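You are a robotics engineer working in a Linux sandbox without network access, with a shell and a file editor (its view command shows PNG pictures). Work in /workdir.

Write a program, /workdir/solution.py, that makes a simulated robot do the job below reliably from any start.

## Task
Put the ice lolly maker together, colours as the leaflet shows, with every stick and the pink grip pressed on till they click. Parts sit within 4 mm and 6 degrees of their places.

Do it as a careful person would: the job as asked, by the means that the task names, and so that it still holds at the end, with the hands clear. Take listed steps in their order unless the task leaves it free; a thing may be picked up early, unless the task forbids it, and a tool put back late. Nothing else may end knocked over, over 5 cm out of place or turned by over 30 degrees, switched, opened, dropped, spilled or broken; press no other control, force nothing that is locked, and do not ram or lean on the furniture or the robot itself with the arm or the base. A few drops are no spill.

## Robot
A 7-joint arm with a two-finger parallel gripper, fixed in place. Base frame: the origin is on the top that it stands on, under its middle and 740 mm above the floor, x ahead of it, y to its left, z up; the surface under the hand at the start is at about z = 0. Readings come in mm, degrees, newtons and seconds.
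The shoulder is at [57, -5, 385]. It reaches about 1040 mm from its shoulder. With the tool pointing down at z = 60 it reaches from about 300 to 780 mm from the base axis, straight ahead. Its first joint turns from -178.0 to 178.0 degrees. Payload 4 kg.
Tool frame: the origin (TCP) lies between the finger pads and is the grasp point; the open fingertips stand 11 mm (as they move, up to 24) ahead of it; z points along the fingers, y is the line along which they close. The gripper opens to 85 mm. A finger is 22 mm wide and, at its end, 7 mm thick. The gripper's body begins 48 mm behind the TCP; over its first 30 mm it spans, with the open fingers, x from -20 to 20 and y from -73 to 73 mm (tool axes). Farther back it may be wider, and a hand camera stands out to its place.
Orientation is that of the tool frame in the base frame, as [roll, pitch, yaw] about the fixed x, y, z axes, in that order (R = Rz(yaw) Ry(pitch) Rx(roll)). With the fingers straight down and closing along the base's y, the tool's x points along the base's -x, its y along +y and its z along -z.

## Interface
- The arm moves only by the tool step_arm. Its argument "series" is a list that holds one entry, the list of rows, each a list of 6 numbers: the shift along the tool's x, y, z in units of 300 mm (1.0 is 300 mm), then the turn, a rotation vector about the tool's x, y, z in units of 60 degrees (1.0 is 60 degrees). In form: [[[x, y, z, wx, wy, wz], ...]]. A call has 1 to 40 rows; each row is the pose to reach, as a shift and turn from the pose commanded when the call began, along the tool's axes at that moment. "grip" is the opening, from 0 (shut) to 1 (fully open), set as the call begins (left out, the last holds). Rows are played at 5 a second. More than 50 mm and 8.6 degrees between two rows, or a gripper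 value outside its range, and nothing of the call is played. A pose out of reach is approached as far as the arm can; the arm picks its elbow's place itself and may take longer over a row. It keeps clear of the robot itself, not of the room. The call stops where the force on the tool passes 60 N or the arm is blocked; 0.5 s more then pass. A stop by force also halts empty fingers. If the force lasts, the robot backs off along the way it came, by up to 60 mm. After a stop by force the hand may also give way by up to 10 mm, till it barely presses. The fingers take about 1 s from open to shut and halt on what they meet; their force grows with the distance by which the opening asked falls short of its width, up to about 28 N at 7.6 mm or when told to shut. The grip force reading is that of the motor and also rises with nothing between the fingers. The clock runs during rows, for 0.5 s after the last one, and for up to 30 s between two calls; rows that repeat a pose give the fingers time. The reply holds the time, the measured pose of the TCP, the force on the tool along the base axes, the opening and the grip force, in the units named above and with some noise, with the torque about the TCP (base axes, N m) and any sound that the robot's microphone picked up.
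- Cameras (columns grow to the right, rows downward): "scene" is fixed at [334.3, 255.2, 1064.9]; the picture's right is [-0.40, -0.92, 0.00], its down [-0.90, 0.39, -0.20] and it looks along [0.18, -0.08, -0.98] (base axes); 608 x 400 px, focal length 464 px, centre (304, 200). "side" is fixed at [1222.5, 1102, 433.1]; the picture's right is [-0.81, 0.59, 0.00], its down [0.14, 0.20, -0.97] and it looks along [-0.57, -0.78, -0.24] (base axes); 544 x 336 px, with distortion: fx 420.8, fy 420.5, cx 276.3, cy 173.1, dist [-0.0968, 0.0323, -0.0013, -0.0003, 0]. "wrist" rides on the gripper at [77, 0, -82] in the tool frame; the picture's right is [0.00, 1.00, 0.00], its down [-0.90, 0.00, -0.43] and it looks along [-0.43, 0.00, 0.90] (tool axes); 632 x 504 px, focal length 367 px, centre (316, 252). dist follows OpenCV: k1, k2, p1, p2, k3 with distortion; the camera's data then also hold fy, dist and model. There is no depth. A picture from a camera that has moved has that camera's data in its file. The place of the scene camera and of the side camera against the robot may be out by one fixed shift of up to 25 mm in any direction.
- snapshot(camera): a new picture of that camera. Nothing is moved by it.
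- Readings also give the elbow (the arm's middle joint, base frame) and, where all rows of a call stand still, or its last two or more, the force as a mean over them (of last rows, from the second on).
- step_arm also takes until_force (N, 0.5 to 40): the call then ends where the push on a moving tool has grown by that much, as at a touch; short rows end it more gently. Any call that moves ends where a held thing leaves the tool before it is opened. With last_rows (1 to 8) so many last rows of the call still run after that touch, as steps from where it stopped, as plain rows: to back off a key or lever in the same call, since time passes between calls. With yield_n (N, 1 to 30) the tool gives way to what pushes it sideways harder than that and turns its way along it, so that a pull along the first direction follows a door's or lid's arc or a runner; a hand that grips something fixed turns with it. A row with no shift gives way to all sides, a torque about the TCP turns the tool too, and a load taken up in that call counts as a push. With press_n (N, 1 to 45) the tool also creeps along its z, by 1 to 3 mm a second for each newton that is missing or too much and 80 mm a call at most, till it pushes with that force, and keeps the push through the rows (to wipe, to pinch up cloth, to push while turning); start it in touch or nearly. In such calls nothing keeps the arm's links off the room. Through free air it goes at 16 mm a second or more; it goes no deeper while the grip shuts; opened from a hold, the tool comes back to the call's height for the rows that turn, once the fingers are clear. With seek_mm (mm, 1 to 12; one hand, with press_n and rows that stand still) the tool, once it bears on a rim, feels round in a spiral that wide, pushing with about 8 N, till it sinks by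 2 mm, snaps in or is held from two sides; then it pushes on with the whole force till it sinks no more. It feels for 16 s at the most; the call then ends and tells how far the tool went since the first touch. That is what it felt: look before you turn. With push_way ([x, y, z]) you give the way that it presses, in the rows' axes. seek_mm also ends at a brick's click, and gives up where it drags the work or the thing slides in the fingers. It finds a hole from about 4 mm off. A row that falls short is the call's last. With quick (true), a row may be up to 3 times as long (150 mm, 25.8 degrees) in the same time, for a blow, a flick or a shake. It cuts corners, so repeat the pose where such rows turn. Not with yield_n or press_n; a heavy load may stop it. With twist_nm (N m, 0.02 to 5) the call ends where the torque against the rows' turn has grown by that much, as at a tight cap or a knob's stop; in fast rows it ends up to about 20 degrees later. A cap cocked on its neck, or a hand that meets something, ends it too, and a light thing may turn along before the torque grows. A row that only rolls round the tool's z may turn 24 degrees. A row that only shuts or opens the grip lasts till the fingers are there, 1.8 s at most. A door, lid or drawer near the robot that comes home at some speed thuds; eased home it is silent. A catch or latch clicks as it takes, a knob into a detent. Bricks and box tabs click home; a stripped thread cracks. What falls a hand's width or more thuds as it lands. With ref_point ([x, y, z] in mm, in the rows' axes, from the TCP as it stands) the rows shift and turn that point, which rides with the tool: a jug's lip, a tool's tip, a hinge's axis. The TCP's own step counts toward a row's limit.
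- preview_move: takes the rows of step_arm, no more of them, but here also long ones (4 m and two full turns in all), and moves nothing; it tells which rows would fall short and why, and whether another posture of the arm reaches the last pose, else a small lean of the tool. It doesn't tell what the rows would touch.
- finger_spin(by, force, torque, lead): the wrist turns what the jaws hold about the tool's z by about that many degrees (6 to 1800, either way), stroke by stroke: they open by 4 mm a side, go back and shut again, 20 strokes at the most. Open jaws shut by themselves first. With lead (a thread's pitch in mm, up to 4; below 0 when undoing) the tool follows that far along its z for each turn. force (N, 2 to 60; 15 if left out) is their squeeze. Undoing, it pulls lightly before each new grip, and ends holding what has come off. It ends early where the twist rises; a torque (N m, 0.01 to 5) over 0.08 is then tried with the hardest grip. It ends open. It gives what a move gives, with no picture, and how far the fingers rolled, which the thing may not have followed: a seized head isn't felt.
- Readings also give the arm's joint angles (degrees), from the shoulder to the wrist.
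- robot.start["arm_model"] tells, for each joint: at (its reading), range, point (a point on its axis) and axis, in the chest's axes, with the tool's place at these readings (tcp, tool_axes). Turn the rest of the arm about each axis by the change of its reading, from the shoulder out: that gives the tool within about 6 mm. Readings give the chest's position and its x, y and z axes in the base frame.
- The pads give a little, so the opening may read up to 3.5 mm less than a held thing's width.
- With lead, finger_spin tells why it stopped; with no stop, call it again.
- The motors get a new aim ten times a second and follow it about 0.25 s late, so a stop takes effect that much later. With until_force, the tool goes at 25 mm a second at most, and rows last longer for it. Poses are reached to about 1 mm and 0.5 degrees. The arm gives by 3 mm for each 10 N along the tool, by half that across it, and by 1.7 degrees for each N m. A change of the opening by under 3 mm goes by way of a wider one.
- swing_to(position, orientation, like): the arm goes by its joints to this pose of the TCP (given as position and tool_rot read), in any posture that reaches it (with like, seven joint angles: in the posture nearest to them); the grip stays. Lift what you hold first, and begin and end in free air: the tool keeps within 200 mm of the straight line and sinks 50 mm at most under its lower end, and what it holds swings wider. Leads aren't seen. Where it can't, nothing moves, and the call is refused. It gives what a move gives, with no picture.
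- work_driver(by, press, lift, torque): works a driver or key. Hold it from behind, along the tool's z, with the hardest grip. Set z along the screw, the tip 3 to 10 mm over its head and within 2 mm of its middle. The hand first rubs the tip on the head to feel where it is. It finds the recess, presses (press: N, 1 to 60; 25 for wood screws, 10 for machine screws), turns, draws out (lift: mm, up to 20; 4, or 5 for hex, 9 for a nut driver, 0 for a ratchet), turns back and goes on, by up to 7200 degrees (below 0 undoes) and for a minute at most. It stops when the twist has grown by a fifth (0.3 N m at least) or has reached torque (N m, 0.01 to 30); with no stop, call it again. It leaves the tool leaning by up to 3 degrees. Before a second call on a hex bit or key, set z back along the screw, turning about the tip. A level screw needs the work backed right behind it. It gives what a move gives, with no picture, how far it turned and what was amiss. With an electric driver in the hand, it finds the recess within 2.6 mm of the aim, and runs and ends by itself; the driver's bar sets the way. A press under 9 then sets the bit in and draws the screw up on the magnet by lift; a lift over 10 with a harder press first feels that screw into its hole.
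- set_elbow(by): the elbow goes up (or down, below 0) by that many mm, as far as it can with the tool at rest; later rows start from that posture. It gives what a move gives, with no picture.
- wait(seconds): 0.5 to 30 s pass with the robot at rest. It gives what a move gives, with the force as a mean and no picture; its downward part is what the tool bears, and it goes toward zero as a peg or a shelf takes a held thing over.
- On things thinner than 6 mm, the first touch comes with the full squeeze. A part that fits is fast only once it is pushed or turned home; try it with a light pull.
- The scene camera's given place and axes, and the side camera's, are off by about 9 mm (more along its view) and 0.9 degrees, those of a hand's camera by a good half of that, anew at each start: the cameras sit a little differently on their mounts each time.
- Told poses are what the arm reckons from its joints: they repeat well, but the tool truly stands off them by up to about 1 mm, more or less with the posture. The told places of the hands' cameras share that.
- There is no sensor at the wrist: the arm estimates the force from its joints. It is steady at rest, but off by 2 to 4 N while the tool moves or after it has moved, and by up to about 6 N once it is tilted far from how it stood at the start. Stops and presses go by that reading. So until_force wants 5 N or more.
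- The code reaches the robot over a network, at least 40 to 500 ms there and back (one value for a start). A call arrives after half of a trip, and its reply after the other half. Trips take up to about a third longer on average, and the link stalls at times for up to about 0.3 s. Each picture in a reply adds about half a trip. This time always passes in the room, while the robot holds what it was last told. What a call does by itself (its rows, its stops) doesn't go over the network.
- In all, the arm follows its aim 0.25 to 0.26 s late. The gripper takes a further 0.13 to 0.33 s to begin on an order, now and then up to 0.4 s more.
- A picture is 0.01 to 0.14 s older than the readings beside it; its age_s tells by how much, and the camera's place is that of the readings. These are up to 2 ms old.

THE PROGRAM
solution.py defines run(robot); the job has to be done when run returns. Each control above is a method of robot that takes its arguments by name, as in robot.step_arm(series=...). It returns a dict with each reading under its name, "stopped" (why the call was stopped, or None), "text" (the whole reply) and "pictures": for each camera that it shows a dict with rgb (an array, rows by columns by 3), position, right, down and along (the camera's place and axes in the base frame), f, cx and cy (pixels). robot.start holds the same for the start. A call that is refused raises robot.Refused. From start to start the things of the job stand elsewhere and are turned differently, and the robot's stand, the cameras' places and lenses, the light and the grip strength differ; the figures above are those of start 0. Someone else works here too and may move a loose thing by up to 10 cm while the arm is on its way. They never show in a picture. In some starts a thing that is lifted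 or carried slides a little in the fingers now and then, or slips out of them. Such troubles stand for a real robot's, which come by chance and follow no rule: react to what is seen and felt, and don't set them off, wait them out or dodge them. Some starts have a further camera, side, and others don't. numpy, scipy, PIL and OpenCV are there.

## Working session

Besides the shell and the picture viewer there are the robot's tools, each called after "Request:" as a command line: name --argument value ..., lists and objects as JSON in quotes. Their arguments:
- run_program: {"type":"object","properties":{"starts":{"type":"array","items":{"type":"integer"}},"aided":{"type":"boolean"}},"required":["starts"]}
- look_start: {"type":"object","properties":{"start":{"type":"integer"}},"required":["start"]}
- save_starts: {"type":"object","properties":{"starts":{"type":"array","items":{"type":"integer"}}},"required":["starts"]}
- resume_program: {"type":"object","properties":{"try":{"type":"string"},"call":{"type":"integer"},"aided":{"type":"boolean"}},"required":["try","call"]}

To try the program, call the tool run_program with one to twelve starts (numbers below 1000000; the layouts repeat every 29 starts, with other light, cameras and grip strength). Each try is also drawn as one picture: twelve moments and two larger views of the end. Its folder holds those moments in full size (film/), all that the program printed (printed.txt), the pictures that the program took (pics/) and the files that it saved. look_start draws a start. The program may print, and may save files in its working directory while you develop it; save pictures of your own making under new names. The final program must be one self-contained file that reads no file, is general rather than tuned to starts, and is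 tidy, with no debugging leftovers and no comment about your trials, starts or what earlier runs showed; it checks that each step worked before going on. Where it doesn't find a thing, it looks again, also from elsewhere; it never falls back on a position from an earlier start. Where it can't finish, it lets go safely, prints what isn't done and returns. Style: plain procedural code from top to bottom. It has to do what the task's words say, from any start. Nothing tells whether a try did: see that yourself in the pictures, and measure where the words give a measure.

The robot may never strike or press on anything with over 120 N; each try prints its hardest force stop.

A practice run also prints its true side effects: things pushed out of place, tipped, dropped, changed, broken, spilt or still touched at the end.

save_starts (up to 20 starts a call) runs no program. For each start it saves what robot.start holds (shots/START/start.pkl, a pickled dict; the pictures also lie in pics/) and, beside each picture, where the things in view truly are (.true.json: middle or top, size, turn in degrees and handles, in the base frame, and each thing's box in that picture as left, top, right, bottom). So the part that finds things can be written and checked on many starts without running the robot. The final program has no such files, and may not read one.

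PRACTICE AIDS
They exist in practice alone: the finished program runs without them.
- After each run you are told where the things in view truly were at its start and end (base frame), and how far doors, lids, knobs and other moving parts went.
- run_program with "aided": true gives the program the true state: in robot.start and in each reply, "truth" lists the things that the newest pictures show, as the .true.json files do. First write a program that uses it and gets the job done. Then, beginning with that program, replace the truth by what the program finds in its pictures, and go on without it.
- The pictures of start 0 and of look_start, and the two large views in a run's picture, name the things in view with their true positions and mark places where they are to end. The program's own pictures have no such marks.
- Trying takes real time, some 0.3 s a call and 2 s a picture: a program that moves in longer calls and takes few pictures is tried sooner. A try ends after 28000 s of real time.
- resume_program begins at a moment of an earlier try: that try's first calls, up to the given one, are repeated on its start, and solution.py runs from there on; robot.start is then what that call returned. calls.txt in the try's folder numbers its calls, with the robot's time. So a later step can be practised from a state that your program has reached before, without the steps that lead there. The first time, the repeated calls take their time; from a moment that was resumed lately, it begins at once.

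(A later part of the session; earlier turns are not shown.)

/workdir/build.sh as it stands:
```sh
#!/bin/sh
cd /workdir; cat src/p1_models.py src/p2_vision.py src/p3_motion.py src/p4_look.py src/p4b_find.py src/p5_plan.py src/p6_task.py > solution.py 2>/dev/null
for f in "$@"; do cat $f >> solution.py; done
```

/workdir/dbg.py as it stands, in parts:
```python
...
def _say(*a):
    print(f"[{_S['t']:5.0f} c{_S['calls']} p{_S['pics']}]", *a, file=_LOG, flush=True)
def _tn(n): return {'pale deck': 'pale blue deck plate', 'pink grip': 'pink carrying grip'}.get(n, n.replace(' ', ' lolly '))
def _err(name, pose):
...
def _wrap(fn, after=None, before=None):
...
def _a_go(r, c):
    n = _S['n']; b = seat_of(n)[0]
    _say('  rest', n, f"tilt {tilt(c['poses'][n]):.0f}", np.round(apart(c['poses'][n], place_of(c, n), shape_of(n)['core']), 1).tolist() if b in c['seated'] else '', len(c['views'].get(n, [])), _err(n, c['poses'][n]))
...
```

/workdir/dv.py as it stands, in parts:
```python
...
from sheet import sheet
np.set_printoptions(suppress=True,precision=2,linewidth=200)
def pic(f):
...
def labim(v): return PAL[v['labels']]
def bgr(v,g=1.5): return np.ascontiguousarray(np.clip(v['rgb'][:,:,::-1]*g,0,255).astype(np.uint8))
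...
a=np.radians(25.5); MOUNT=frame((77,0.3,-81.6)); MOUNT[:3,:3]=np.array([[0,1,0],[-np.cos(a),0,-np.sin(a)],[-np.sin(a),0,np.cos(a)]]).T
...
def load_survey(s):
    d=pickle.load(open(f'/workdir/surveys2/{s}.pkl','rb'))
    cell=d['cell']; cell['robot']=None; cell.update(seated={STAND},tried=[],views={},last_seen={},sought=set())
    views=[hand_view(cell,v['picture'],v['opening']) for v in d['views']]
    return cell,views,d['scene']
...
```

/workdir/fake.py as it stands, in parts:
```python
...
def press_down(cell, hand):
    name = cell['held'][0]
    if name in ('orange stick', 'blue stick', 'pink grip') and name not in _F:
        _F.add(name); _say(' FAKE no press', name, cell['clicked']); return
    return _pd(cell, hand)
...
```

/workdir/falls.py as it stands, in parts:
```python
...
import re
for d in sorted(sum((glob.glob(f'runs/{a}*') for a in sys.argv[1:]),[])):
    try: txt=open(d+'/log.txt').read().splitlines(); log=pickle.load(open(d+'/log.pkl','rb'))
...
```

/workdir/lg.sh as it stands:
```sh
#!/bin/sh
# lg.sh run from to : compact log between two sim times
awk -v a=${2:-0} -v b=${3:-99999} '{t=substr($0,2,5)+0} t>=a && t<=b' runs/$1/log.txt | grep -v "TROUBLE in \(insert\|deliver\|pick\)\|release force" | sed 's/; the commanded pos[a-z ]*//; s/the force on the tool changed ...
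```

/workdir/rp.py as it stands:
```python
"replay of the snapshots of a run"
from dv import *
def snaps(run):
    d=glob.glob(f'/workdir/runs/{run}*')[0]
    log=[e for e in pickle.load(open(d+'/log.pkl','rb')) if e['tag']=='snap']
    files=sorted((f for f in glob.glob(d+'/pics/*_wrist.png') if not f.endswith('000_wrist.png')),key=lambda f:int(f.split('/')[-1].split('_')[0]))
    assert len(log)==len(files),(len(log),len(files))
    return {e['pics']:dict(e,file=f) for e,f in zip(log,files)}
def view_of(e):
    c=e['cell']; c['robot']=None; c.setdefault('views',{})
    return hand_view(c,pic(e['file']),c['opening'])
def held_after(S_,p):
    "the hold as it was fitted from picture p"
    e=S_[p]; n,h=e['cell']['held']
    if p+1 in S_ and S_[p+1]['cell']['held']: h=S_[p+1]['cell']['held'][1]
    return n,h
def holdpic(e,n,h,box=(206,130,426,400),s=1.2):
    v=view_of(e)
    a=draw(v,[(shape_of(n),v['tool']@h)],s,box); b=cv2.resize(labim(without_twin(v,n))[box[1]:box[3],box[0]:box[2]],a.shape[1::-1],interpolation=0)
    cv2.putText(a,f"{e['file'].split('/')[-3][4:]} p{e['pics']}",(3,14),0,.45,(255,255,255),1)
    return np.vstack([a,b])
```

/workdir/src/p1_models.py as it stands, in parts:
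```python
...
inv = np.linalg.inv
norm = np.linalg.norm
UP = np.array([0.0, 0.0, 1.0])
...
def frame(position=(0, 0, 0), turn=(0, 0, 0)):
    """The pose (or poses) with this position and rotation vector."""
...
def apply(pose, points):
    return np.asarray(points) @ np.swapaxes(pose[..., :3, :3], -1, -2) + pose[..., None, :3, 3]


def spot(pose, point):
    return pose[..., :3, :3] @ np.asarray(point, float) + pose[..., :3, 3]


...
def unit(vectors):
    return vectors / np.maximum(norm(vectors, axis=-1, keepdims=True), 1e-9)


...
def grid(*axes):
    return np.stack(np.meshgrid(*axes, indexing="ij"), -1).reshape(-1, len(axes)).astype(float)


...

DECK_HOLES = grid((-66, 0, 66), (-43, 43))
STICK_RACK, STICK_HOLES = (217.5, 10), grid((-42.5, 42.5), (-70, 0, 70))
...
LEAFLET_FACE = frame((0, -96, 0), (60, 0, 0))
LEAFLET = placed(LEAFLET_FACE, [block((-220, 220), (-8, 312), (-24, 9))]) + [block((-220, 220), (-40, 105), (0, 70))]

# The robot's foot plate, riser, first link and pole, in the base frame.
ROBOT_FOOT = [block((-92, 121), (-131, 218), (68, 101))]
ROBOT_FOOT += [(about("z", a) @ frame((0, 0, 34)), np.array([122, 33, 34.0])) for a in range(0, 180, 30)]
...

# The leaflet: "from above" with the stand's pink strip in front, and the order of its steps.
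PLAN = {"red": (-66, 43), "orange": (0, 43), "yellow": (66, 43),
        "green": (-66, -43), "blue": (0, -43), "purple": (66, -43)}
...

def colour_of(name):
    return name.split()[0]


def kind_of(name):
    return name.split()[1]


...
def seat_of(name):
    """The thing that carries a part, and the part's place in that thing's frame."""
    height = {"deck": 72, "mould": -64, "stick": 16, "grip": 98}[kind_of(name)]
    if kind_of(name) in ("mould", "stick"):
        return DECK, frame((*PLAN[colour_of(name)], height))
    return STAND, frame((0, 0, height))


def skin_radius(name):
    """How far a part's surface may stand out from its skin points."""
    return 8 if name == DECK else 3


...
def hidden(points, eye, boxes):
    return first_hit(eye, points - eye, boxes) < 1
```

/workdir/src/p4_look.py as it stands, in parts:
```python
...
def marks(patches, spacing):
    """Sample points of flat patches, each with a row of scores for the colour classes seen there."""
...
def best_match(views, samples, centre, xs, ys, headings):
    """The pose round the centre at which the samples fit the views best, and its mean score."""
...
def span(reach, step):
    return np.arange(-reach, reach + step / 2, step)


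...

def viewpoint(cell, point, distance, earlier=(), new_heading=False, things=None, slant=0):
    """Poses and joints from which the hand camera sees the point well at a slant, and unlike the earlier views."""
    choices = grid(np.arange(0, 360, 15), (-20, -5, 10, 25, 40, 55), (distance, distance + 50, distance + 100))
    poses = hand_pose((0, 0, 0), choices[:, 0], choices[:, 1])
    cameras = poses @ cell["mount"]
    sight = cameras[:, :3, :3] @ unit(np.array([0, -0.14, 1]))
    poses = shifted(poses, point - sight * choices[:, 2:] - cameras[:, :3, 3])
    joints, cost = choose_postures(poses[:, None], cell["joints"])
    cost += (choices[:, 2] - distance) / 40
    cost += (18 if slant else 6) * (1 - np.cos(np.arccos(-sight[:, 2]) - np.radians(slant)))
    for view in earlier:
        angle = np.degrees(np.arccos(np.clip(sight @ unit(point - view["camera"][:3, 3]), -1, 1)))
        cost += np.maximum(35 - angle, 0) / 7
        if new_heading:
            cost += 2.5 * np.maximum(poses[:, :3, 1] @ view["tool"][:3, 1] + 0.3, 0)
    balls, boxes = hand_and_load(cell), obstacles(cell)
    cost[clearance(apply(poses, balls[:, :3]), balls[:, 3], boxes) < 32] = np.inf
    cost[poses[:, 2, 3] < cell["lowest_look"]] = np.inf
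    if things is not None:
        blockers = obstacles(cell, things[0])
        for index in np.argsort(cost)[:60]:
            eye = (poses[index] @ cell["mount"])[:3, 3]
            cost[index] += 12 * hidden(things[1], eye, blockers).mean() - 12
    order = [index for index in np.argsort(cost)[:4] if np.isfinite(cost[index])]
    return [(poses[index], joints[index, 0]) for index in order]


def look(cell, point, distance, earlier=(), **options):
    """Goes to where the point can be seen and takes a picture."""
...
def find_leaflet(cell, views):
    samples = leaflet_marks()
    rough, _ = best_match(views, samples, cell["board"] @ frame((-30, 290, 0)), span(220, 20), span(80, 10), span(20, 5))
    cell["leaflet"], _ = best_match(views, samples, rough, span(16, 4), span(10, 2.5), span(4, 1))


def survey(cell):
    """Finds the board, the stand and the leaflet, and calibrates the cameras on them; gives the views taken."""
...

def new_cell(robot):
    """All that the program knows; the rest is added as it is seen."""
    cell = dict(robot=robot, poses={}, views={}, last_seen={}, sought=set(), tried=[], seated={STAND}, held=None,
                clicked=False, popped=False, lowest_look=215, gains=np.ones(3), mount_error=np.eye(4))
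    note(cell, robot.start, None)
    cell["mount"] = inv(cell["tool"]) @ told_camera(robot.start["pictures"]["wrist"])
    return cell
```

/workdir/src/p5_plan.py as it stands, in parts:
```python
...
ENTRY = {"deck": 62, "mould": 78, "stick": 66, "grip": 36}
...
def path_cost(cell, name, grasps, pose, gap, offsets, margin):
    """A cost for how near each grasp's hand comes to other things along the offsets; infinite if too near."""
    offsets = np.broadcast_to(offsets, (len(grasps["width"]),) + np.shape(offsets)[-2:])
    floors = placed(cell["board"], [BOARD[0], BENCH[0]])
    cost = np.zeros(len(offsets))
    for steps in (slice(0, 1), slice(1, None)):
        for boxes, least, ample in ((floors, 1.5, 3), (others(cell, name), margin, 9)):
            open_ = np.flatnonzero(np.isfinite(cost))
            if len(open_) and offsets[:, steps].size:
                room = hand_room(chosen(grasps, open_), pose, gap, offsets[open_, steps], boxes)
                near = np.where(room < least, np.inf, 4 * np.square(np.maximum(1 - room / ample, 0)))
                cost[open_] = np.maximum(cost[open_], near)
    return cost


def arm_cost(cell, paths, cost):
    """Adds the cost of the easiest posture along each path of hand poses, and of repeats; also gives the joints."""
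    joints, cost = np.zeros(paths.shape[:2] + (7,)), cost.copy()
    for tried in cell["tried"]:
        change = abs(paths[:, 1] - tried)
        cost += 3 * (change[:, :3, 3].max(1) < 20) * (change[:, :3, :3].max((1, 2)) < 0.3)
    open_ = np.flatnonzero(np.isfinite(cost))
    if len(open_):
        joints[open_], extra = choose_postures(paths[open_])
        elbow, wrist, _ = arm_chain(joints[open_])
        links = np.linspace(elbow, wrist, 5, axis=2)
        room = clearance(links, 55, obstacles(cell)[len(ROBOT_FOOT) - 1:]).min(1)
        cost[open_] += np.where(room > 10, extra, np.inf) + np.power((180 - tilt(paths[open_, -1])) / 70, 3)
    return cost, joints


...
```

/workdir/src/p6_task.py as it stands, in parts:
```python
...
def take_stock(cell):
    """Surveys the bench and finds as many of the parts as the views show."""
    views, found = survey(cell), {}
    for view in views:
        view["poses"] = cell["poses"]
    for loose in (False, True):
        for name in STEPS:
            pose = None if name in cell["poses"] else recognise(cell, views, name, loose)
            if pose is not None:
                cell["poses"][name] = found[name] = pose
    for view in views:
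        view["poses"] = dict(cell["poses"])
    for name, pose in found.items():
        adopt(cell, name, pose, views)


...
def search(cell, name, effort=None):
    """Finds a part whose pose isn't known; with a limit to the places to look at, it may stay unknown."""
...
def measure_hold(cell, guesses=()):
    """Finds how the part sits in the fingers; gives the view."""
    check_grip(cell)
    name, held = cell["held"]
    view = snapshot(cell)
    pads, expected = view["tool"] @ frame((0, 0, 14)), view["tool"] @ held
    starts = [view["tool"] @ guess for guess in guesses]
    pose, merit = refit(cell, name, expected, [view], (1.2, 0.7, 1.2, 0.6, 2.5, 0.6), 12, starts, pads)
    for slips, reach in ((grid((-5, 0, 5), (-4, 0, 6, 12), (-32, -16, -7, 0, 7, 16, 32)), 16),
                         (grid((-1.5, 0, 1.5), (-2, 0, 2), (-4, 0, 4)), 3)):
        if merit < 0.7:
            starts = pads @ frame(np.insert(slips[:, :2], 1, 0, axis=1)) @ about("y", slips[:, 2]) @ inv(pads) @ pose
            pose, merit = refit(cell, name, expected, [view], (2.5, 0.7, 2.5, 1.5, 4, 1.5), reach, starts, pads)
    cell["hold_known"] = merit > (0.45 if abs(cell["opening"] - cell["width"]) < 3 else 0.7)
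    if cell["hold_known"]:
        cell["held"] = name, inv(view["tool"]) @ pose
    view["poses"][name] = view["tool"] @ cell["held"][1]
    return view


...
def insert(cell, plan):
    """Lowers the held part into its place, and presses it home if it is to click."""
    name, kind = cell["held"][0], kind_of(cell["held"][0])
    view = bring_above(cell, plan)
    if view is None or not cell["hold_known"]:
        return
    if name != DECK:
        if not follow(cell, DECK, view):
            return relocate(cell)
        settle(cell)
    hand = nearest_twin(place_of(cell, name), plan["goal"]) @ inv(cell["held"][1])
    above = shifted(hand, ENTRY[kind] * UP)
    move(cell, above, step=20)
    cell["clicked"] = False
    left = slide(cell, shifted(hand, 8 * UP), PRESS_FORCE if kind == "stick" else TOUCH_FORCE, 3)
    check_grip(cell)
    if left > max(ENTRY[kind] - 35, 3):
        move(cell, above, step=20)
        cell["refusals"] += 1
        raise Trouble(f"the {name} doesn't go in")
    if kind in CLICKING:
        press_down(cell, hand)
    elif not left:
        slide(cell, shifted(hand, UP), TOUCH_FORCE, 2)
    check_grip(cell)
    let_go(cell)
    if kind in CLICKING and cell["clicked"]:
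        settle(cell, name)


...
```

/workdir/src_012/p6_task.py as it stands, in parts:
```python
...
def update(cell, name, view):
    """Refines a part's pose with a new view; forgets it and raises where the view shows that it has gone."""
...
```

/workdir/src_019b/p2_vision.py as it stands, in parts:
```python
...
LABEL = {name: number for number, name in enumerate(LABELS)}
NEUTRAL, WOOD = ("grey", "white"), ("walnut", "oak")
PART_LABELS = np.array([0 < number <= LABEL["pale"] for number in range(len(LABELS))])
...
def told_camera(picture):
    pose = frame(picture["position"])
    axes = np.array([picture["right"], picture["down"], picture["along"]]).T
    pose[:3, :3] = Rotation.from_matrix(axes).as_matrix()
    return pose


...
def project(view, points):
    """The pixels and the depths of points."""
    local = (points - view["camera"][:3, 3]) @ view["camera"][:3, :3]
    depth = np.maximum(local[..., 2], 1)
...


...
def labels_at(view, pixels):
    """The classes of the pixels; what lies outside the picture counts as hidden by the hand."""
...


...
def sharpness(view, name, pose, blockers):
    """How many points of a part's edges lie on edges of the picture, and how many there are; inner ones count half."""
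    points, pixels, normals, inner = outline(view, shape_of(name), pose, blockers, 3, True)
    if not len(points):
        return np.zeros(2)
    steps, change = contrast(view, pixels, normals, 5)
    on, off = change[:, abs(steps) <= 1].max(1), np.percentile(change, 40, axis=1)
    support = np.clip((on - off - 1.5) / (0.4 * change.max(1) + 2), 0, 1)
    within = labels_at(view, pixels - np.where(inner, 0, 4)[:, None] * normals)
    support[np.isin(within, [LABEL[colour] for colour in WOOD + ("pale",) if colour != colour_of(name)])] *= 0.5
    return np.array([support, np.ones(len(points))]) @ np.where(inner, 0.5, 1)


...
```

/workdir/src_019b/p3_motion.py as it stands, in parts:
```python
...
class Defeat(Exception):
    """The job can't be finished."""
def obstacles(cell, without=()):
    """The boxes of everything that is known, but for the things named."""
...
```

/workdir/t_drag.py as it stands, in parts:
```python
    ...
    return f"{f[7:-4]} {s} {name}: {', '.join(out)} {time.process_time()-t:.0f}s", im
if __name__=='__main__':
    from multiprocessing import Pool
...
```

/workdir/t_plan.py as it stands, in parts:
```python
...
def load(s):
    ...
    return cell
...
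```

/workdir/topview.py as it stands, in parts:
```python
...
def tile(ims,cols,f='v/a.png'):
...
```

View /workdir/v/a.png

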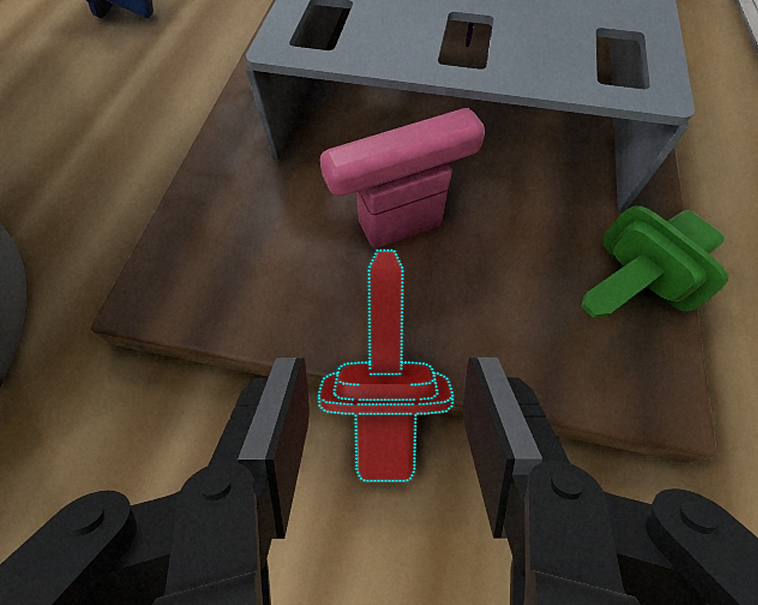

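```bash
cd /workdir && export OMP_NUM_THREADS=1 OPENBLAS_NUM_THREADS=1; cat > a_tmp.py <<'EOF'
from rp import *
S_=snaps('021_start41')
for p in range(65,83):
    t=S_[p]['truth']; print(p,[ (np.round(t[n]['centre'],1).tolist(),t[n].get('tilt')) for n in ('red lolly stick','walnut drying board')], S_[p]['cell']['joints'].round() if p in (67,70,73,76,79) else '')
EOF
python a_tmp.py; ls runs/021_start41 | head; grep -c FORCE runs/021*/log.txt; grep -h "met something" runs/019*/printed.txt runs/02*/printed.txt | sort | uniq -c
```

```text
calls.txt
film
film.png
log.pkl
log.txt
pics
printed.txt
solution.py
swings.npy
runs/021_start36/log.txt:0
runs/021_start41/log.txt:0
runs/021_start61/log.txt:0
runs/021_start76/log.txt:0
runs/021_start79/log.txt:0
runs/021_start83/log.txt:0
      1 pale deck: the fingers met something on their way to the pale deck
      5 red stick: the fingers met something on their way to the red stickTraceback (most recent call last):
  File "/workdir/a_tmp.py", line 4, in <module>
    t=S_[p]['truth']; print(p,[ (np.round(t[n]['centre'],1).tolist(),t[n].get('tilt')) for n in ('red lolly stick','walnut drying board')], S_[p]['cell']['joints'].round() if p in (67,70,73,76,79) else '')
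                                          ~^^^
KeyError: 'walnut drying board'
```

```bash
cd /workdir && export OMP_NUM_THREADS=1 OPENBLAS_NUM_THREADS=1; cat > a_tmp.py <<'EOF'
from rp import *
S_=snaps('021_start41')
for p in range(65,83):
    t=S_[p]['truth']; print(p,[ (np.round(t[n]['centre'],1).tolist(),t[n].get('tilt')) for n in ('red lolly stick','walnut drying board') if n in t], S_[p]['cell']['joints'].round() if p in (67,70,73,76,79) else '')
EOF
python a_tmp.py;  ./lg.sh 021_start36 30 110 | head -20
```

```text
65 [([235.0, -180.0, 38.0], 133)] 
66 [([235.0, -180.0, 38.0], 133), ([527.0, 117.0, 40.0], 0)] 
67 [([235.0, -180.0, 38.0], 133)] [-104.   64.  -24.  109.  -11.   55.  151.]
68 [([235.0, -179.0, 38.0], 133)] 
69 [([235.0, -179.0, 38.0], 133), ([527.0, 117.0, 40.0], 0)] 
70 [([235.0, -179.0, 38.0], 133)] [-87.  60.   2. 110. -33.  63.  -6.]
71 [([237.0, -178.0, 38.0], 133)] 
72 [([237.0, -178.0, 38.0], 133), ([527.0, 117.0, 40.0], 0)] 
73 [([237.0, -178.0, 38.0], 133)] [-103.   64.  -24.  109.  -11.   55.  150.]
74 [([237.0, -177.0, 38.0], 133)] 
75 [([237.0, -177.0, 38.0], 133), ([527.0, 117.0, 40.0], 0)] 
76 [([237.0, -177.0, 38.0], 133)] [-103.   63.  -23.  109.  -12.   55.  151.]
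77 [([237.0, -177.0, 38.0], 133)] 
78 [([237.0, -177.0, 38.0], 133), ([527.0, 117.0, 40.0], 0)] 
79 [([237.0, -177.0, 38.0], 133)] [-103.   63.  -24.  109.  -11.   54.  151.]
80 [([237.0, -176.0, 38.0], 133)] 
81 [([237.0, -176.0, 38.0], 133), ([527.0, 117.0, 40.0], 0)] 
82 [([237.0, -176.0, 38.0], 133)] 
[ 47 c17 p7] follow pale deck True [0,0] 4 [898,0] err [-0.1,0.7,-0.2] dtilt 0.1
[ 53 c20 p7] ! step_arm stopped in row 6: FORCE[] [-0.8,-0.3,0.3]
[ 56 c22 p7] SEARCH pale deck
[ 62 c26 p9] examine pale deck True err [0.3,0.7,0.1] dtilt 0.1
[ 62 c26 p9] found pale deck tilt 0 [-357,-29,24] off [-21,42] err [0.3,0.7,0.1] dtilt 0.1
[ 62 c26 p9] PICK pale deck tilt 0 w40.0 lean 8 skew 0 world 8 gap 18 cost 0.1 slide 0 
[ 69 c29 p10] follow pale deck True [0,0] 3 [882,2] err [0.3,0.7,0.1] dtilt 0.1
[ 81 c36 p11] hold pale deck op 40.0 merit 0.98 [-0.4,0.2,-0.4,-0.2,0.1,0.2] [592,2] err [-0.6,0.2,0.4] dtilt 0.2
[ 81 c36 p11] insert 0.0
[ 90 c41 p12] hold pale deck op 40.0 merit 0.98 [-0,-0,0,0,0,-0] [592,2] err [-0.9,1.4,-0.4] dtilt 0.2
[ 101 c48 p13] rest pale deck tilt 0 [0.7,0.2] 1 err [-0.4,0.3,0.1] dtilt 0.2
[ 101 c48 p13] SEATED pale deck
[ 101 c48 p13] PICK red mould tilt 0 w27.7 lean 0 skew 0 world 0 gap 18 cost 1.1 slide 0 
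```

```bash
cd /workdir && export OMP_NUM_THREADS=1 OPENBLAS_NUM_THREADS=1; python - <<'EOF'
p='src/p6_task.py'; s=open(p).read()
s=s.replace("if left > max(ENTRY[kind] - 35, 3):","if left > max(ENTRY[kind] - 35, 3) and not cell[\"clicked\"]:")
s=s.replace("(-4, 0, 6, 12), (-32,","(-4, 0, 6, 12, 19, 26), (-32,")
open(p,'w').write(s)
p='src/p5_plan.py'; s=open(p).read()
old=s[s.index('    joints, cost = np.zeros(paths.shape[:2] + (7,)), cost.copy()'):s.index('    open_ = np.flatnonzero(np.isfinite(cost))\n    if len(open_):\n        joints')]
s=s.replace(old,'''    change = abs(paths[:, 1, None] - np.reshape(cell["tried"], (-1, 4, 4)))
    repeats = ((change[..., :3, 3].max(-1) < 20) & (change[..., :3, :3].max((-1, -2)) < 0.3)).sum(1)
    joints, cost = np.zeros(paths.shape[:2] + (7,)), cost + 3 * np.square(repeats)
''')
open(p,'w').write(s)
EOF
./build.sh; cat > a_tmp.py <<'EOF'
from rp import *
import time
ims=[]
for run,p in (('021_start36',99),('021_start36',100),('020_start69',66),('020_start74',35),('019_start76',46),('020_start74',95),('020_start64',72),('020_start74',106),('021_start83',73),('021_start61',52),('019_start64',87)):
    e=snaps(run)[p]; c=e['cell']; v=view_of(e); S.snapshot=lambda c:v; n,h0=c['held']; t=time.time()
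    m={}; f=S.refit
    def g(*a,**k):
        r=f(*a,**k); m['m']=r[1]; return r
    S.refit=g; measure_hold(c); S.refit=f
    tn={'pink grip':'pink carrying grip'}.get(n,n.replace(' ',' lolly ')); cz=dict(stick=-6.5,mould=40,grip=28)[kind_of(n)]
    print(run,p,n,round(m['m'],2),(spot(v['tool']@c['held'][1],(0,0,cz))-e['truth'][tn]['centre']).round(1),round(time.time()-t,1))
    if len(ims)<3 or p==87: ims.append(holdpic(e,n,c['held'][1]))
cv2.imwrite('v/a.png',np.hstack(ims))
EOF
python a_tmp.py
```

```text
021_start36 99 pink grip 0.92 [-0.3  0.  -0.1] 4.1
021_start36 100 pink grip 0.94 [-0.7 -0.6 -0.4] 4.2
020_start69 66 orange stick 0.62 [-1.6  0.6 -0.5] 7.6
020_start74 35 orange mould 0.64 [-0.3 -0.1 -0.2] 7.8
019_start76 46 red stick 0.64 [-0.5 -0.2  1.2] 8.1
020_start74 95 green stick 0.64 [ 0.   1.2 -0.8] 7.6
020_start64 72 orange stick 0.65 [ 1.2 -1.  -0.2] 7.9
020_start74 106 blue stick 0.66 [-0.4  0.7 -0.4] 10.3
021_start83 73 red stick 0.58 [ 2.4 -1.   0.9] 11.9
021_start61 52 red stick 0.69 [ 1.2  0.3 -0.8] 7.5
019_start64 87 blue stick 0.74 [-1.9  2.2  7.1] 0.1
```

View /workdir/v/a.png

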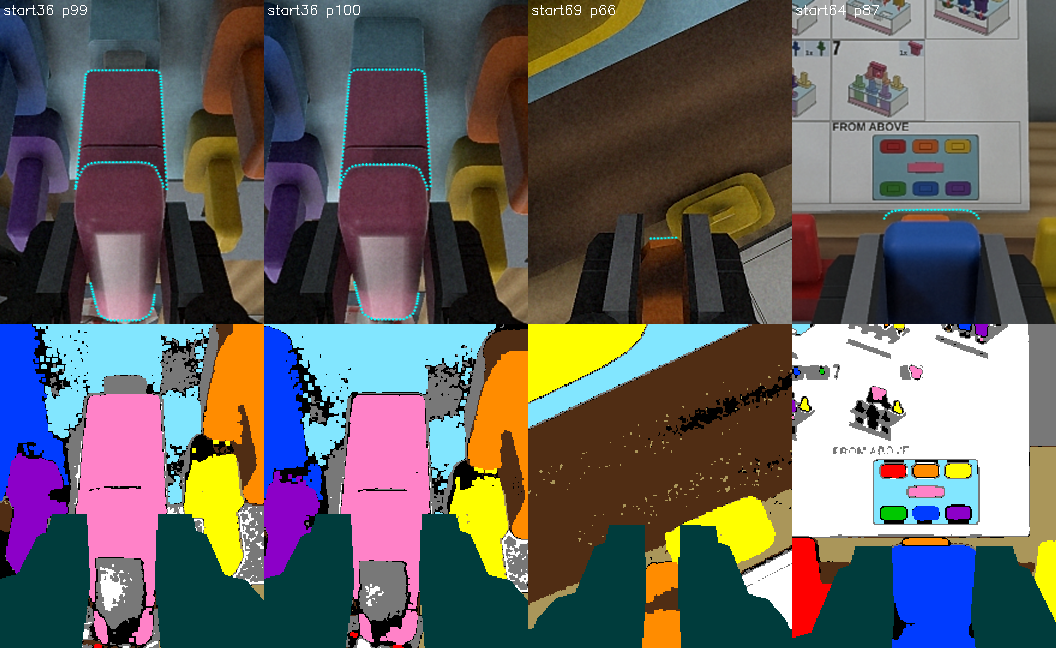

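```bash
cd /workdir && export OMP_NUM_THREADS=1 OPENBLAS_NUM_THREADS=1
cat > t_holds.py <<'EOF'
"t_holds.py: replay all hold measurements of runs 019..021"
from rp import *
import re
def one(d):
    S_=snaps(d); out=[]
    for l in open(glob.glob(f'runs/{d}*')[0]+'/log.txt'):
        m=re.search(r'p(\d+)\]\s+hold ',l)
        if not m: continue
        e=S_[int(m[1])]; c=e['cell']; v=view_of(e); S.snapshot=lambda c:v; n,h0=c['held']; M={}; f=S.refit
        def g(*a,**k):
            r=f(*a,**k); M['m']=r[1]; return r
        S.refit=g; measure_hold(c); S.refit=f
        tn={'pink grip':'pink carrying grip','pale deck':'pale blue deck plate'}.get(n,n.replace(' ',' lolly ')); cz=dict(stick=-6.5,mould=40,grip=28,deck=13)[kind_of(n)]
        if tn in e['truth']: out.append((round(float(M['m']),2),round(float(norm(spot(v['tool']@c['held'][1],(0,0,cz))-e['truth'][tn]['centre'])),1),d,int(m[1]),n))
    return out
if __name__=='__main__':
    from multiprocessing import Pool
    with Pool(2) as p: R=sum(p.map(one,sorted(d[5:] for a in sys.argv[1:] for d in glob.glob(f'runs/{a}*'))),[])
    print(len(R),np.percentile([r[0] for r in R],[1,5,10,50]),np.percentile([r[1] for r in R],[50,90,99]))
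    for r in sorted(R):
        if r[0]<0.62 or r[1]>3: print(*r)
EOF
python - <<'EOF'
p='src/p2_vision.py'; s=open(p).read()
old='''    support[np.isin(within, [LABEL[colour] for colour in WOOD + ("pale",) if colour != colour_of(name)])] *= 0.5
'''
new='''    foreign = PART_LABELS[within] | np.isin(within, [LABEL[colour] for colour in WOOD])
    support[foreign & (within != LABEL[colour_of(name)])] *= 0.5
'''
assert old in s
open(p,'w').write(s.replace(old,new))
EOF
./build.sh; time python t_holds.py 019 020 021
cat > a_tmp.py <<'EOF'
from rp import *
def rect(v,L,s=2.2):
    F=L@LEAFLET_FACE; xs=np.arange(-230,230,1/s); ys=np.arange(320,-15,-1/s)
    P=apply(F,np.c_[np.tile(xs,len(ys)),np.repeat(ys,len(xs)),np.zeros(len(xs)*len(ys))]); px=project(v,P)[0].reshape(len(ys),len(xs),2).astype(np.float32)
    return cv2.remap(bgr(v,1.2),px,None,cv2.INTER_CUBIC)
e=snaps('019_start64')[87]; a=rect(view_of(e),e['cell']['leaflet'])
for x in range(-200,201,50): cv2.putText(a,str(x),(int((x+230)*2.2),a.shape[0]-4),0,.4,(0,0,255),1); cv2.line(a,(int((x+230)*2.2),a.shape[0]-22),(int((x+230)*2.2),a.shape[0]-14),(0,0,255))
for y in range(0,301,50): cv2.putText(a,'-'+str(y),(0,int((320-y)*2.2)+4),0,.4,(0,0,255),1)
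cv2.imwrite('v/a.png',a)
EOF
python a_tmp.py
```

```text
830 [0.66 0.74 0.77 0.88] [1.   1.7  2.77]
0.46 15.8 021_start36 101 pink grip
0.5 15.0 021_start36 102 pink grip
0.6 2.8 021_start83 73 red stick
0.7 8.9 019_start64 87 blue stick
0.71 4.4 019_start80 49 yellow stick
0.8 3.4 019_start80 62 blue stick
0.81 3.3 019_start80 66 purple stick
0.88 3.6 019_start80 67 purple stick
real	3m21.630s
user	6m31.291s
sys	0m1.836s
```

View /workdir/v/a.png

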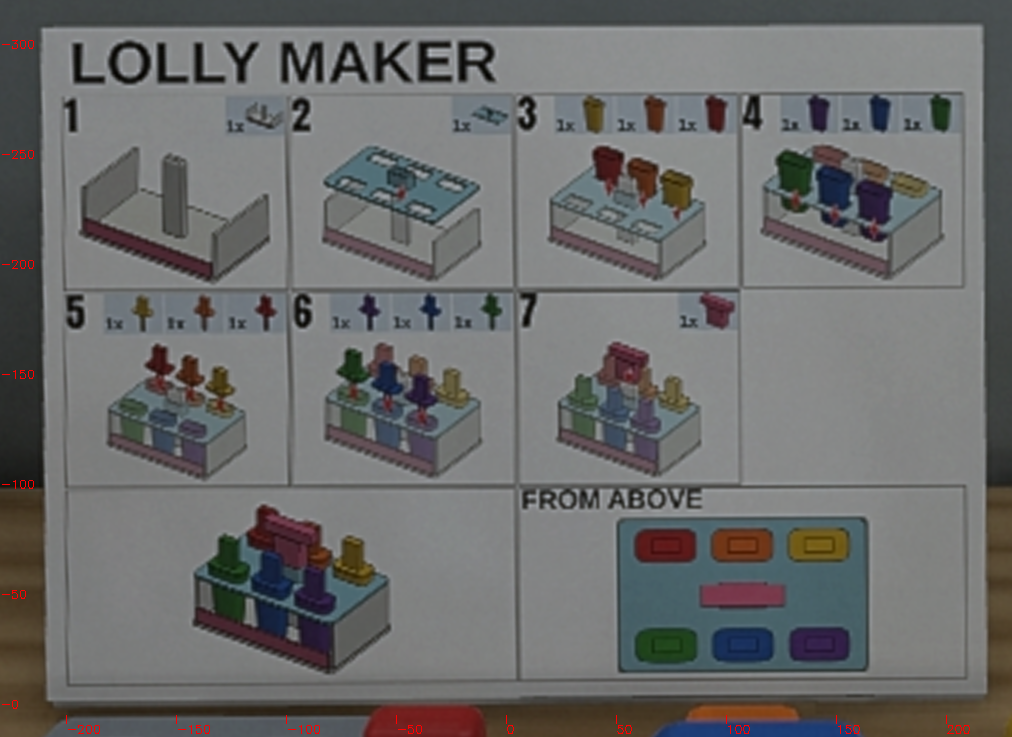

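```bash
cd /workdir && export OMP_NUM_THREADS=1 OPENBLAS_NUM_THREADS=1; grep -A6 -B2 "p87\]   hold" runs/019_start64/log.txt | cut -c1-170; grep -n "STEPS\|seat_of\|PLAN" src/*.py | cut -c1-150
```

```text
[  965 c447 p86]   hold blue stick op 23.9 merit 0.96 [-0.3, -0.6, 0.1, -0.4, -0.0, -0.4] [104.0, 0.0] err [0.8, 0.3, 0.2] dtilt 0.3
[  965 c447 p86]  insert 2.0
[  983 c453 p87]   hold blue stick op 23.9 merit 0.74 [-0.4, -0.0, -3.0, 0.1, 1.6, -0.1] [51.0, 28.0] err [-1.9, 2.2, 7.1] dtilt -1.3
[  983 c453 p87]   follow pale deck True [0.3, 0.1] 4 [142.0, 10.0] err [0.5, -0.4, -0.6] dtilt 0.3
[  992 c456 p87]    ! step_arm stopped in row 10: the force on the tool changed by as much as was asked; the commanded po []  [-3.4, -3.9, 0.1]
[  997 c457 p87]    SEEK ['the tool went since the first touch: [-1.8, 3.5, -5.3]']
[  997 c457 p87]    ! step_arm stopped in row 3: it sank and bears again, or is held from two sides; the commanded pose i ['heard: snap']  [-1.3, -3.5, 0.1]
[  997 c457 p87]   release force [-2.11, -3.66, 5.83]
[ 1001 c461 p88]   rest blue stick tilt 1 [3.2, 0.7] 1 err [0.5, -0.3, 1.4] dtilt 1.0
src/p1_models.py:201:PLAN = {"red": (-66, 43), "orange": (0, 43), "yellow": (66, 43),
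src/p1_models.py:204:STEPS = [DECK] + [c + " mould" for c in PLAN] + [c + " stick" for c in PLAN] + ["pink grip"]
src/p1_models.py:220:def seat_of(name):
src/p1_models.py:224:        return DECK, frame((*PLAN[colour_of(name)], height))
src/p4b_find.py:25:    base, seat = seat_of(name)
src/p4b_find.py:31:    return rack_slots(cell, name) + ([place_of(cell, name)] if seat_of(name)[0] in cell["seated"] else [])
src/p4b_find.py:39:        view["depths"] = first_hit(view["camera"][:3, 3], rays, obstacles(cell, STEPS)).reshape(len(rows), -1)
src/p4b_find.py:78:    points = points[clearance(points[:, None], 0, obstacles(cell, STEPS), 5) > 2]
src/p4b_find.py:95:    volume[likely[clearance(points[likely, None], 0, obstacles(cell, STEPS), 1) < -voxel / 2]] = -2
src/p4b_find.py:141:            yield fit_pose(views, name, pose, obstacles(cell, STEPS), (4, 3, 2), (1.5, 1.5, 0.7, 1, 1, 2)), 1.2
src/p4b_find.py:146:    shape, blockers, reaches = shape_of(name), obstacles(cell, STEPS), (11, 9, 7, 6, 5, 4, 3)
src/p4b_find.py:162:    blockers = obstacles(cell, STEPS)
src/p6_task.py:41:        for name in STEPS:
src/p6_task.py:151:    for name in reversed(STEPS):
src/p6_task.py:388:    if seat_of(name)[0] in cell["seated"] and cell["hold_known"]:
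src/p6_task.py:435:    for other in STEPS:
src/p6_task.py:493:    for _ in range(3 * len(STEPS)):
src/p6_task.py:494:        to_do = [name for name in STEPS if name not in cell["seated"]]
src/p6_task.py:499:            if cell["seated"].issuperset(STEPS):
src/p6_task.py:513:        print("Not in place:", ", ".join(name for name in STEPS if name not in cell["seated"]) or "not known")
```

```bash
cd /workdir && export OMP_NUM_THREADS=1 OPENBLAS_NUM_THREADS=1; cp -r src src_021; python - <<'EOF'
import re
p='src/p1_models.py'; s=open(p).read()
a=s.index('# The leaflet: "from above"'); b=s.index('def colour_of')
s=s[:a]+'''COLOURS = ("red", "orange", "yellow", "green", "blue", "purple")
STAND, DECK, GRIP = "white stand", "pale deck", "pink grip"
CLICKING = ("stick", "grip")
SEAT_HEIGHT = {"deck": 72, "mould": -64, "stick": 16, "grip": 98}


def in_order(colours):
    """The parts in the order of the leaflet's steps, for these colours from the back row on."""
    return [DECK] + [f"{colour} {kind}" for kind in ("mould", "stick") for colour in colours] + [GRIP]


PARTS = in_order(COLOURS)


'''+s[b:]
a=s.index('def seat_of'); b=s.index('def skin_radius')
s=s[:a]+'''def carrier_of(name):
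    return STAND if name in (DECK, GRIP) else DECK


'''+s[b:]
s=s.replace("DECK_HOLES = grid((-66, 0, 66), (-43, 43))","DECK_HOLES = grid((43, -43), (-66, 0, 66))[:, ::-1]  # the back row first; the stand's pink strip is its front")
s=s.replace('''(0, 70))]

# The robot''','''(0, 70))]
FROM_ABOVE, FROM_ABOVE_SCALE = LEAFLET_FACE @ frame((102, 46, 0)), 0.52  # the leaflet's picture of the filled deck

# The robot''')
open(p,'w').write(s)
p='src/p4b_find.py'; s=open(p).read()
s=s.replace('''    base, seat = seat_of(name)
    return cell["poses"][base] @ seat
''','''    """The pose that a part has once it is seated on what carries it."""
    hole = cell["plan"].get(colour_of(name), (0, 0))
    return cell["poses"][carrier_of(name)] @ frame((*hole, SEAT_HEIGHT[kind_of(name)]))
''').replace('seat_of(name)[0]','carrier_of(name)').replace('STEPS','PARTS')
open(p,'w').write(s)
p='src/p6_task.py'; s=open(p).read()
s=s.replace('seat_of(name)[0]','carrier_of(name)').replace('STEPS','PARTS')
s=s.replace('to_do = [name for name in PARTS if','to_do = [name for name in in_order(cell["plan"]) if')
s=s.replace('''    views, found = survey(cell), {}
''','''    views, found = survey(cell), {}
    views += read_leaflet(cell)
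''')
s=s.replace("if merit < 0.7:","if merit < 0.75:")
open(p,'w').write(s)
p='src/p4_look.py'; s=open(p).read()
s=s.replace('''def new_cell(robot):''','''def plan_in(cell, view):
    """The deck's holes by their colours as the leaflet shows them from above, or None if the view leaves a doubt."""
    spots = [(np.eye(4), (x - 10, x + 10), (y - 4.5, y + 4.5), COLOURS, NEUTRAL + ("pale",))
             for x, y in FROM_ABOVE_SCALE * DECK_HOLES]
    middle = [(np.eye(4), x, (-11, 11), ["pale"], COLOURS + NEUTRAL) for x in ((-52, -24), (24, 52))]
    middle.append((np.eye(4), (-17, 17), (-3, 3), ["pink"], COLOURS + NEUTRAL))
    picture, score = best_match([view], marks(spots + middle, 2), cell["leaflet"] @ FROM_ABOVE,
                                span(40, 2), span(30, 2), span(4, 2))
    plan = {}
    for hole, patch in zip(DECK_HOLES, spots):
        labels = labels_at(view, project(view, apply(picture, marks([patch], 1)[0]))[0])
        plan.update({colour: hole for colour in COLOURS if np.mean(labels == LABEL[colour]) > 0.5})
    return plan if len(plan) == len(COLOURS) and score > 0.5 else None


def read_leaflet(cell):
    """Looks at the leaflet until it has read which colour goes where; gives the views taken."""
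    views = []
    for distance, slant in ((280, 50), (240, 35), (330, 60), (220, 50), (300, 20)):
        picture = cell["leaflet"] @ FROM_ABOVE
        things = [], apply(picture, np.c_[FROM_ABOVE_SCALE * DECK_HOLES, np.full(len(DECK_HOLES), 12)])
        views.append(look(cell, picture[:3, 3], distance, views, things=things, slant=slant, facing=picture[:3, 2]))
        cell["plan"] = plan_in(cell, views[-1])
        if cell["plan"]:
            return views
        find_leaflet(cell, cell["overview"] + views)
    raise Defeat("the leaflet can't be read")


def new_cell(robot):''')
s=s.replace("things=None, slant=0):","things=None, slant=0, facing=0 * UP):")
s=s.replace('''    cost += (choices[:, 2] - distance) / 40
''','''    cost += (choices[:, 2] - distance) / 40 + 12 * sight @ facing
''')
open(p,'w').write(s)
s=open('dv.py').read()
s=s.replace("np.set_printoptions","STEPS=PARTS; PLAN=dict(zip(COLOURS,DECK_HOLES))\ndef seat_of(n): return carrier_of(n),frame((*PLAN.get(colour_of(n),(0,0)),SEAT_HEIGHT[kind_of(n)]))\nnp.set_printoptions",1).replace("sought=set())","sought=set(),plan=PLAN)"); open('dv.py','w').write(s)
s=open('rp.py').read().replace("c.setdefault('views',{})","c.setdefault('views',{}); c.setdefault('plan',PLAN); c.setdefault('sought',set())"); open('rp.py','w').write(s)
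s=open('dbg.py').read().replace("b = seat_of(n)[0]","b = carrier_of(n)").replace("STEPS","PARTS"); s+="_wrap('plan_in', lambda r, c, v: _say('  plan', r and list(r)))\n"; open('dbg.py','w').write(s)
EOF
./build.sh; cat > t_leaf.py <<'EOF'
"t_leaf.py: read the plan in all saved pictures that show it"
from rp import *
def one(d):
    try: S_=snaps(d)
    except Exception: return []
    out=[]
    for p,e in S_.items():
        c=e['cell']
        if 'leaflet' not in c or 'scene_error' not in c: continue
        pic_=c['leaflet']@FROM_ABOVE; j=json.load(open(e['file'][:-4]+'.json')); cam=told_camera(j)
        P=apply(pic_,grid((-56,56),(-35,35),[10])); v=dict(camera=cam,focal=j['f'],centre=np.array([316,252])); px,dp=project(v,P)
        sight=unit(cam[:3,3]-pic_[:3,3])@pic_[:3,2]; dist=norm(cam[:3,3]-pic_[:3,3])
        if not((px>5).all() and (px<[627,500]).all() and dp.min()>50 and sight>0.55 and dist<420): continue
        if px[:,1].max()>330 and abs(px[:,0]-316).min()<230 or c['held'] or hidden(P,cam[:3,3],obstacles(c)).any(): continue
        r=plan_in(c,view_of(e)); out.append((d,p,'ok' if r and list(r)==list(COLOURS) and all((r[k]==PLAN[k]).all() for k in r) else 'WRONG' if r else 'none',round(dist),round(sight,2)))
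        if len(out)>5: break
    return out
if __name__=='__main__':
    from multiprocessing import Pool
    with Pool(2) as p: R=sum(p.map(one,sorted(d[5:] for a in sys.argv[1:] for d in glob.glob(f'runs/{a}*'))),[])
    print(len(R),len({r[0] for r in R}),'runs',sum(r[2]=='ok' for r in R),'ok')
    for r in R:
        if r[2]!='ok': print(*r)
EOF
time python t_leaf.py 013 014 019 020 021
```

```text
60 18 runs 47 ok
013_start37 76 none 319 0.65
013_start37 78 none 335 0.57
013_start37 79 none 363 0.97
013_start37 83 none 337 0.57
013_start37 84 none 337 0.57
013_start37 85 none 326 0.88
013_start48 90 none 406 0.55
013_start48 108 none 306 0.63
013_start48 115 none 342 0.63
013_start48 116 none 295 0.61
013_start48 151 none 407 0.55
020_start62 64 none 391 0.81
020_start62 70 none 398 0.74
real	0m11.573s
user	0m16.424s
sys	0m1.344s
```

```bash
cd /workdir && export OMP_NUM_THREADS=1 OPENBLAS_NUM_THREADS=1; cat > a_tmp.py <<'EOF'
from rp import *
ims=[]
for d,p in (('013_start37',76),('013_start37',79),('013_start48',108),('013_start48',116),('020_start62',64),('020_start62',70)):
    e=snaps(d)[p]; v=view_of(e); F=e['cell']['leaflet']@FROM_ABOVE; xs=np.arange(-100,100,1.); ys=np.arange(70,-70,-1.)
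    P=apply(F,np.c_[np.tile(xs,len(ys)),np.repeat(ys,len(xs)),np.zeros(len(xs)*len(ys))]); px=project(v,P)[0].reshape(len(ys),len(xs),2).astype(np.float32)
    ims.append(np.vstack([cv2.remap(bgr(v,1.2),px,None,cv2.INTER_CUBIC),cv2.remap(labim(v),px,None,cv2.INTER_NEAREST)]))
cv2.imwrite('v/a.png',np.hstack(ims))
EOF
python a_tmp.py
```

```text
(no output)
```

View /workdir/v/a.png

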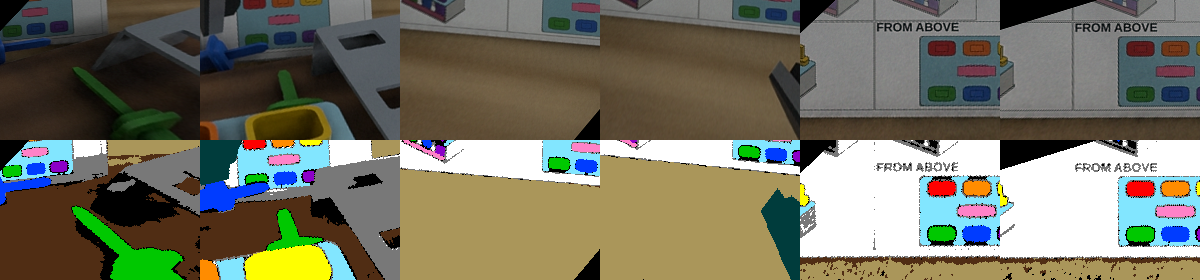

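```bash
cd /workdir && export OMP_NUM_THREADS=1 OPENBLAS_NUM_THREADS=1; cat > a_tmp.py <<'EOF'
from rp import *
import tr
for s in range(29):
    d=pickle.load(open(f'surveys2/{s}.pkl','rb')); c=d['cell']
    t=[x for f in glob.glob(f'shots/{s}/**/*.true.json',recursive=True) for x in (lambda j: j if isinstance(j,list) else j.get('things',[]))(json.load(open(f))) if 'lolly leaflet' in str(x.get('name'))]
    if t: print(s,spot(inv(c['leaflet']),t[0].get('centre') or t[0]['middle']).round()[:2].tolist(),end=' ')
print()
for d in sorted(glob.glob('runs/019*')+glob.glob('runs/02*')+glob.glob('runs/013*')):
    try: log=pickle.load(open(d+'/log.pkl','rb'))
    except Exception: continue
    es=[e for e in log if 'lolly leaflet' in e['truth'] and 'scene_error' in e['cell']]
    if es: e=es[0]; t=e['truth']['lolly leaflet']; print(d[5:],spot(inv(e['cell']['leaflet']),t['centre']).round()[:2].tolist(),end=' ')
print(t)
EOF
python a_tmp.py
```

```text
1 [5.0, -0.0] 3 [17.0, -4.0] 4 [0.0, -1.0] 5 [2.0, -2.0] 6 [2.0, -2.0] 8 [3.0, -2.0] 13 [3.0, 0.0] 15 [5.0, -0.0] 17 [3.0, 0.0] 18 [1.0, -0.0] 20 [4.0, -2.0] 24 [7.0, -1.0] 25 [12.0, -3.0] 
013_start31 [8.0, 4.0] 013_start37 [0.0, 5.0] 013_start38 [6.0, 1.0] 013_start39 [5.0, 1.0] 013_start41 [3.0, -1.0] 013_start43 [9.0, -1.0] 013_start44 [4.0, -1.0] 013_start46 [4.0, 2.0] 013_start48 [1.0, -4.0] 013_start49 [-0.0, 1.0] 013_start52 [2.0, 0.0] 013_start53 [-2.0, -1.0] 019_start61 [9.0, -1.0] 019_start62 [1.0, -2.0] 019_start64 [5.0, -6.0] 019_start69 [4.0, -1.0] 019_start71 [2.0, -1.0] 019_start74 [-1.0, -3.0] 019_start76 [4.0, -1.0] 019_start79 [-3.0, -1.0] 019_start80 [6.0, -2.0] 019_start83 [2.0, 2.0] 020_start62 [78.0, -3.0] 020_start64 [5.0, -6.0] 020_start69 [4.0, -1.0] 020_start71 [2.0, -1.0] 020_start74 [-0.0, -3.0] 020_start80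 [6.0, -0.0] 021_start36 [5.0, -1.0] 021_start41 [2.0, -1.0] 021_start61 [5.0, -1.0] 021_start76 [4.0, 4.0] 021_start79 [-3.0, -1.0] 021_start83 [2.0, 1.0] {'name': 'lolly leaflet', 'centre': [755.0, -45.0, 133.0], 'size': [420.0, 193.0, 265.0], 'yaw': -134.0, 'tilt': 0, 'foot_top_z': [0.0, 265.0]}
```

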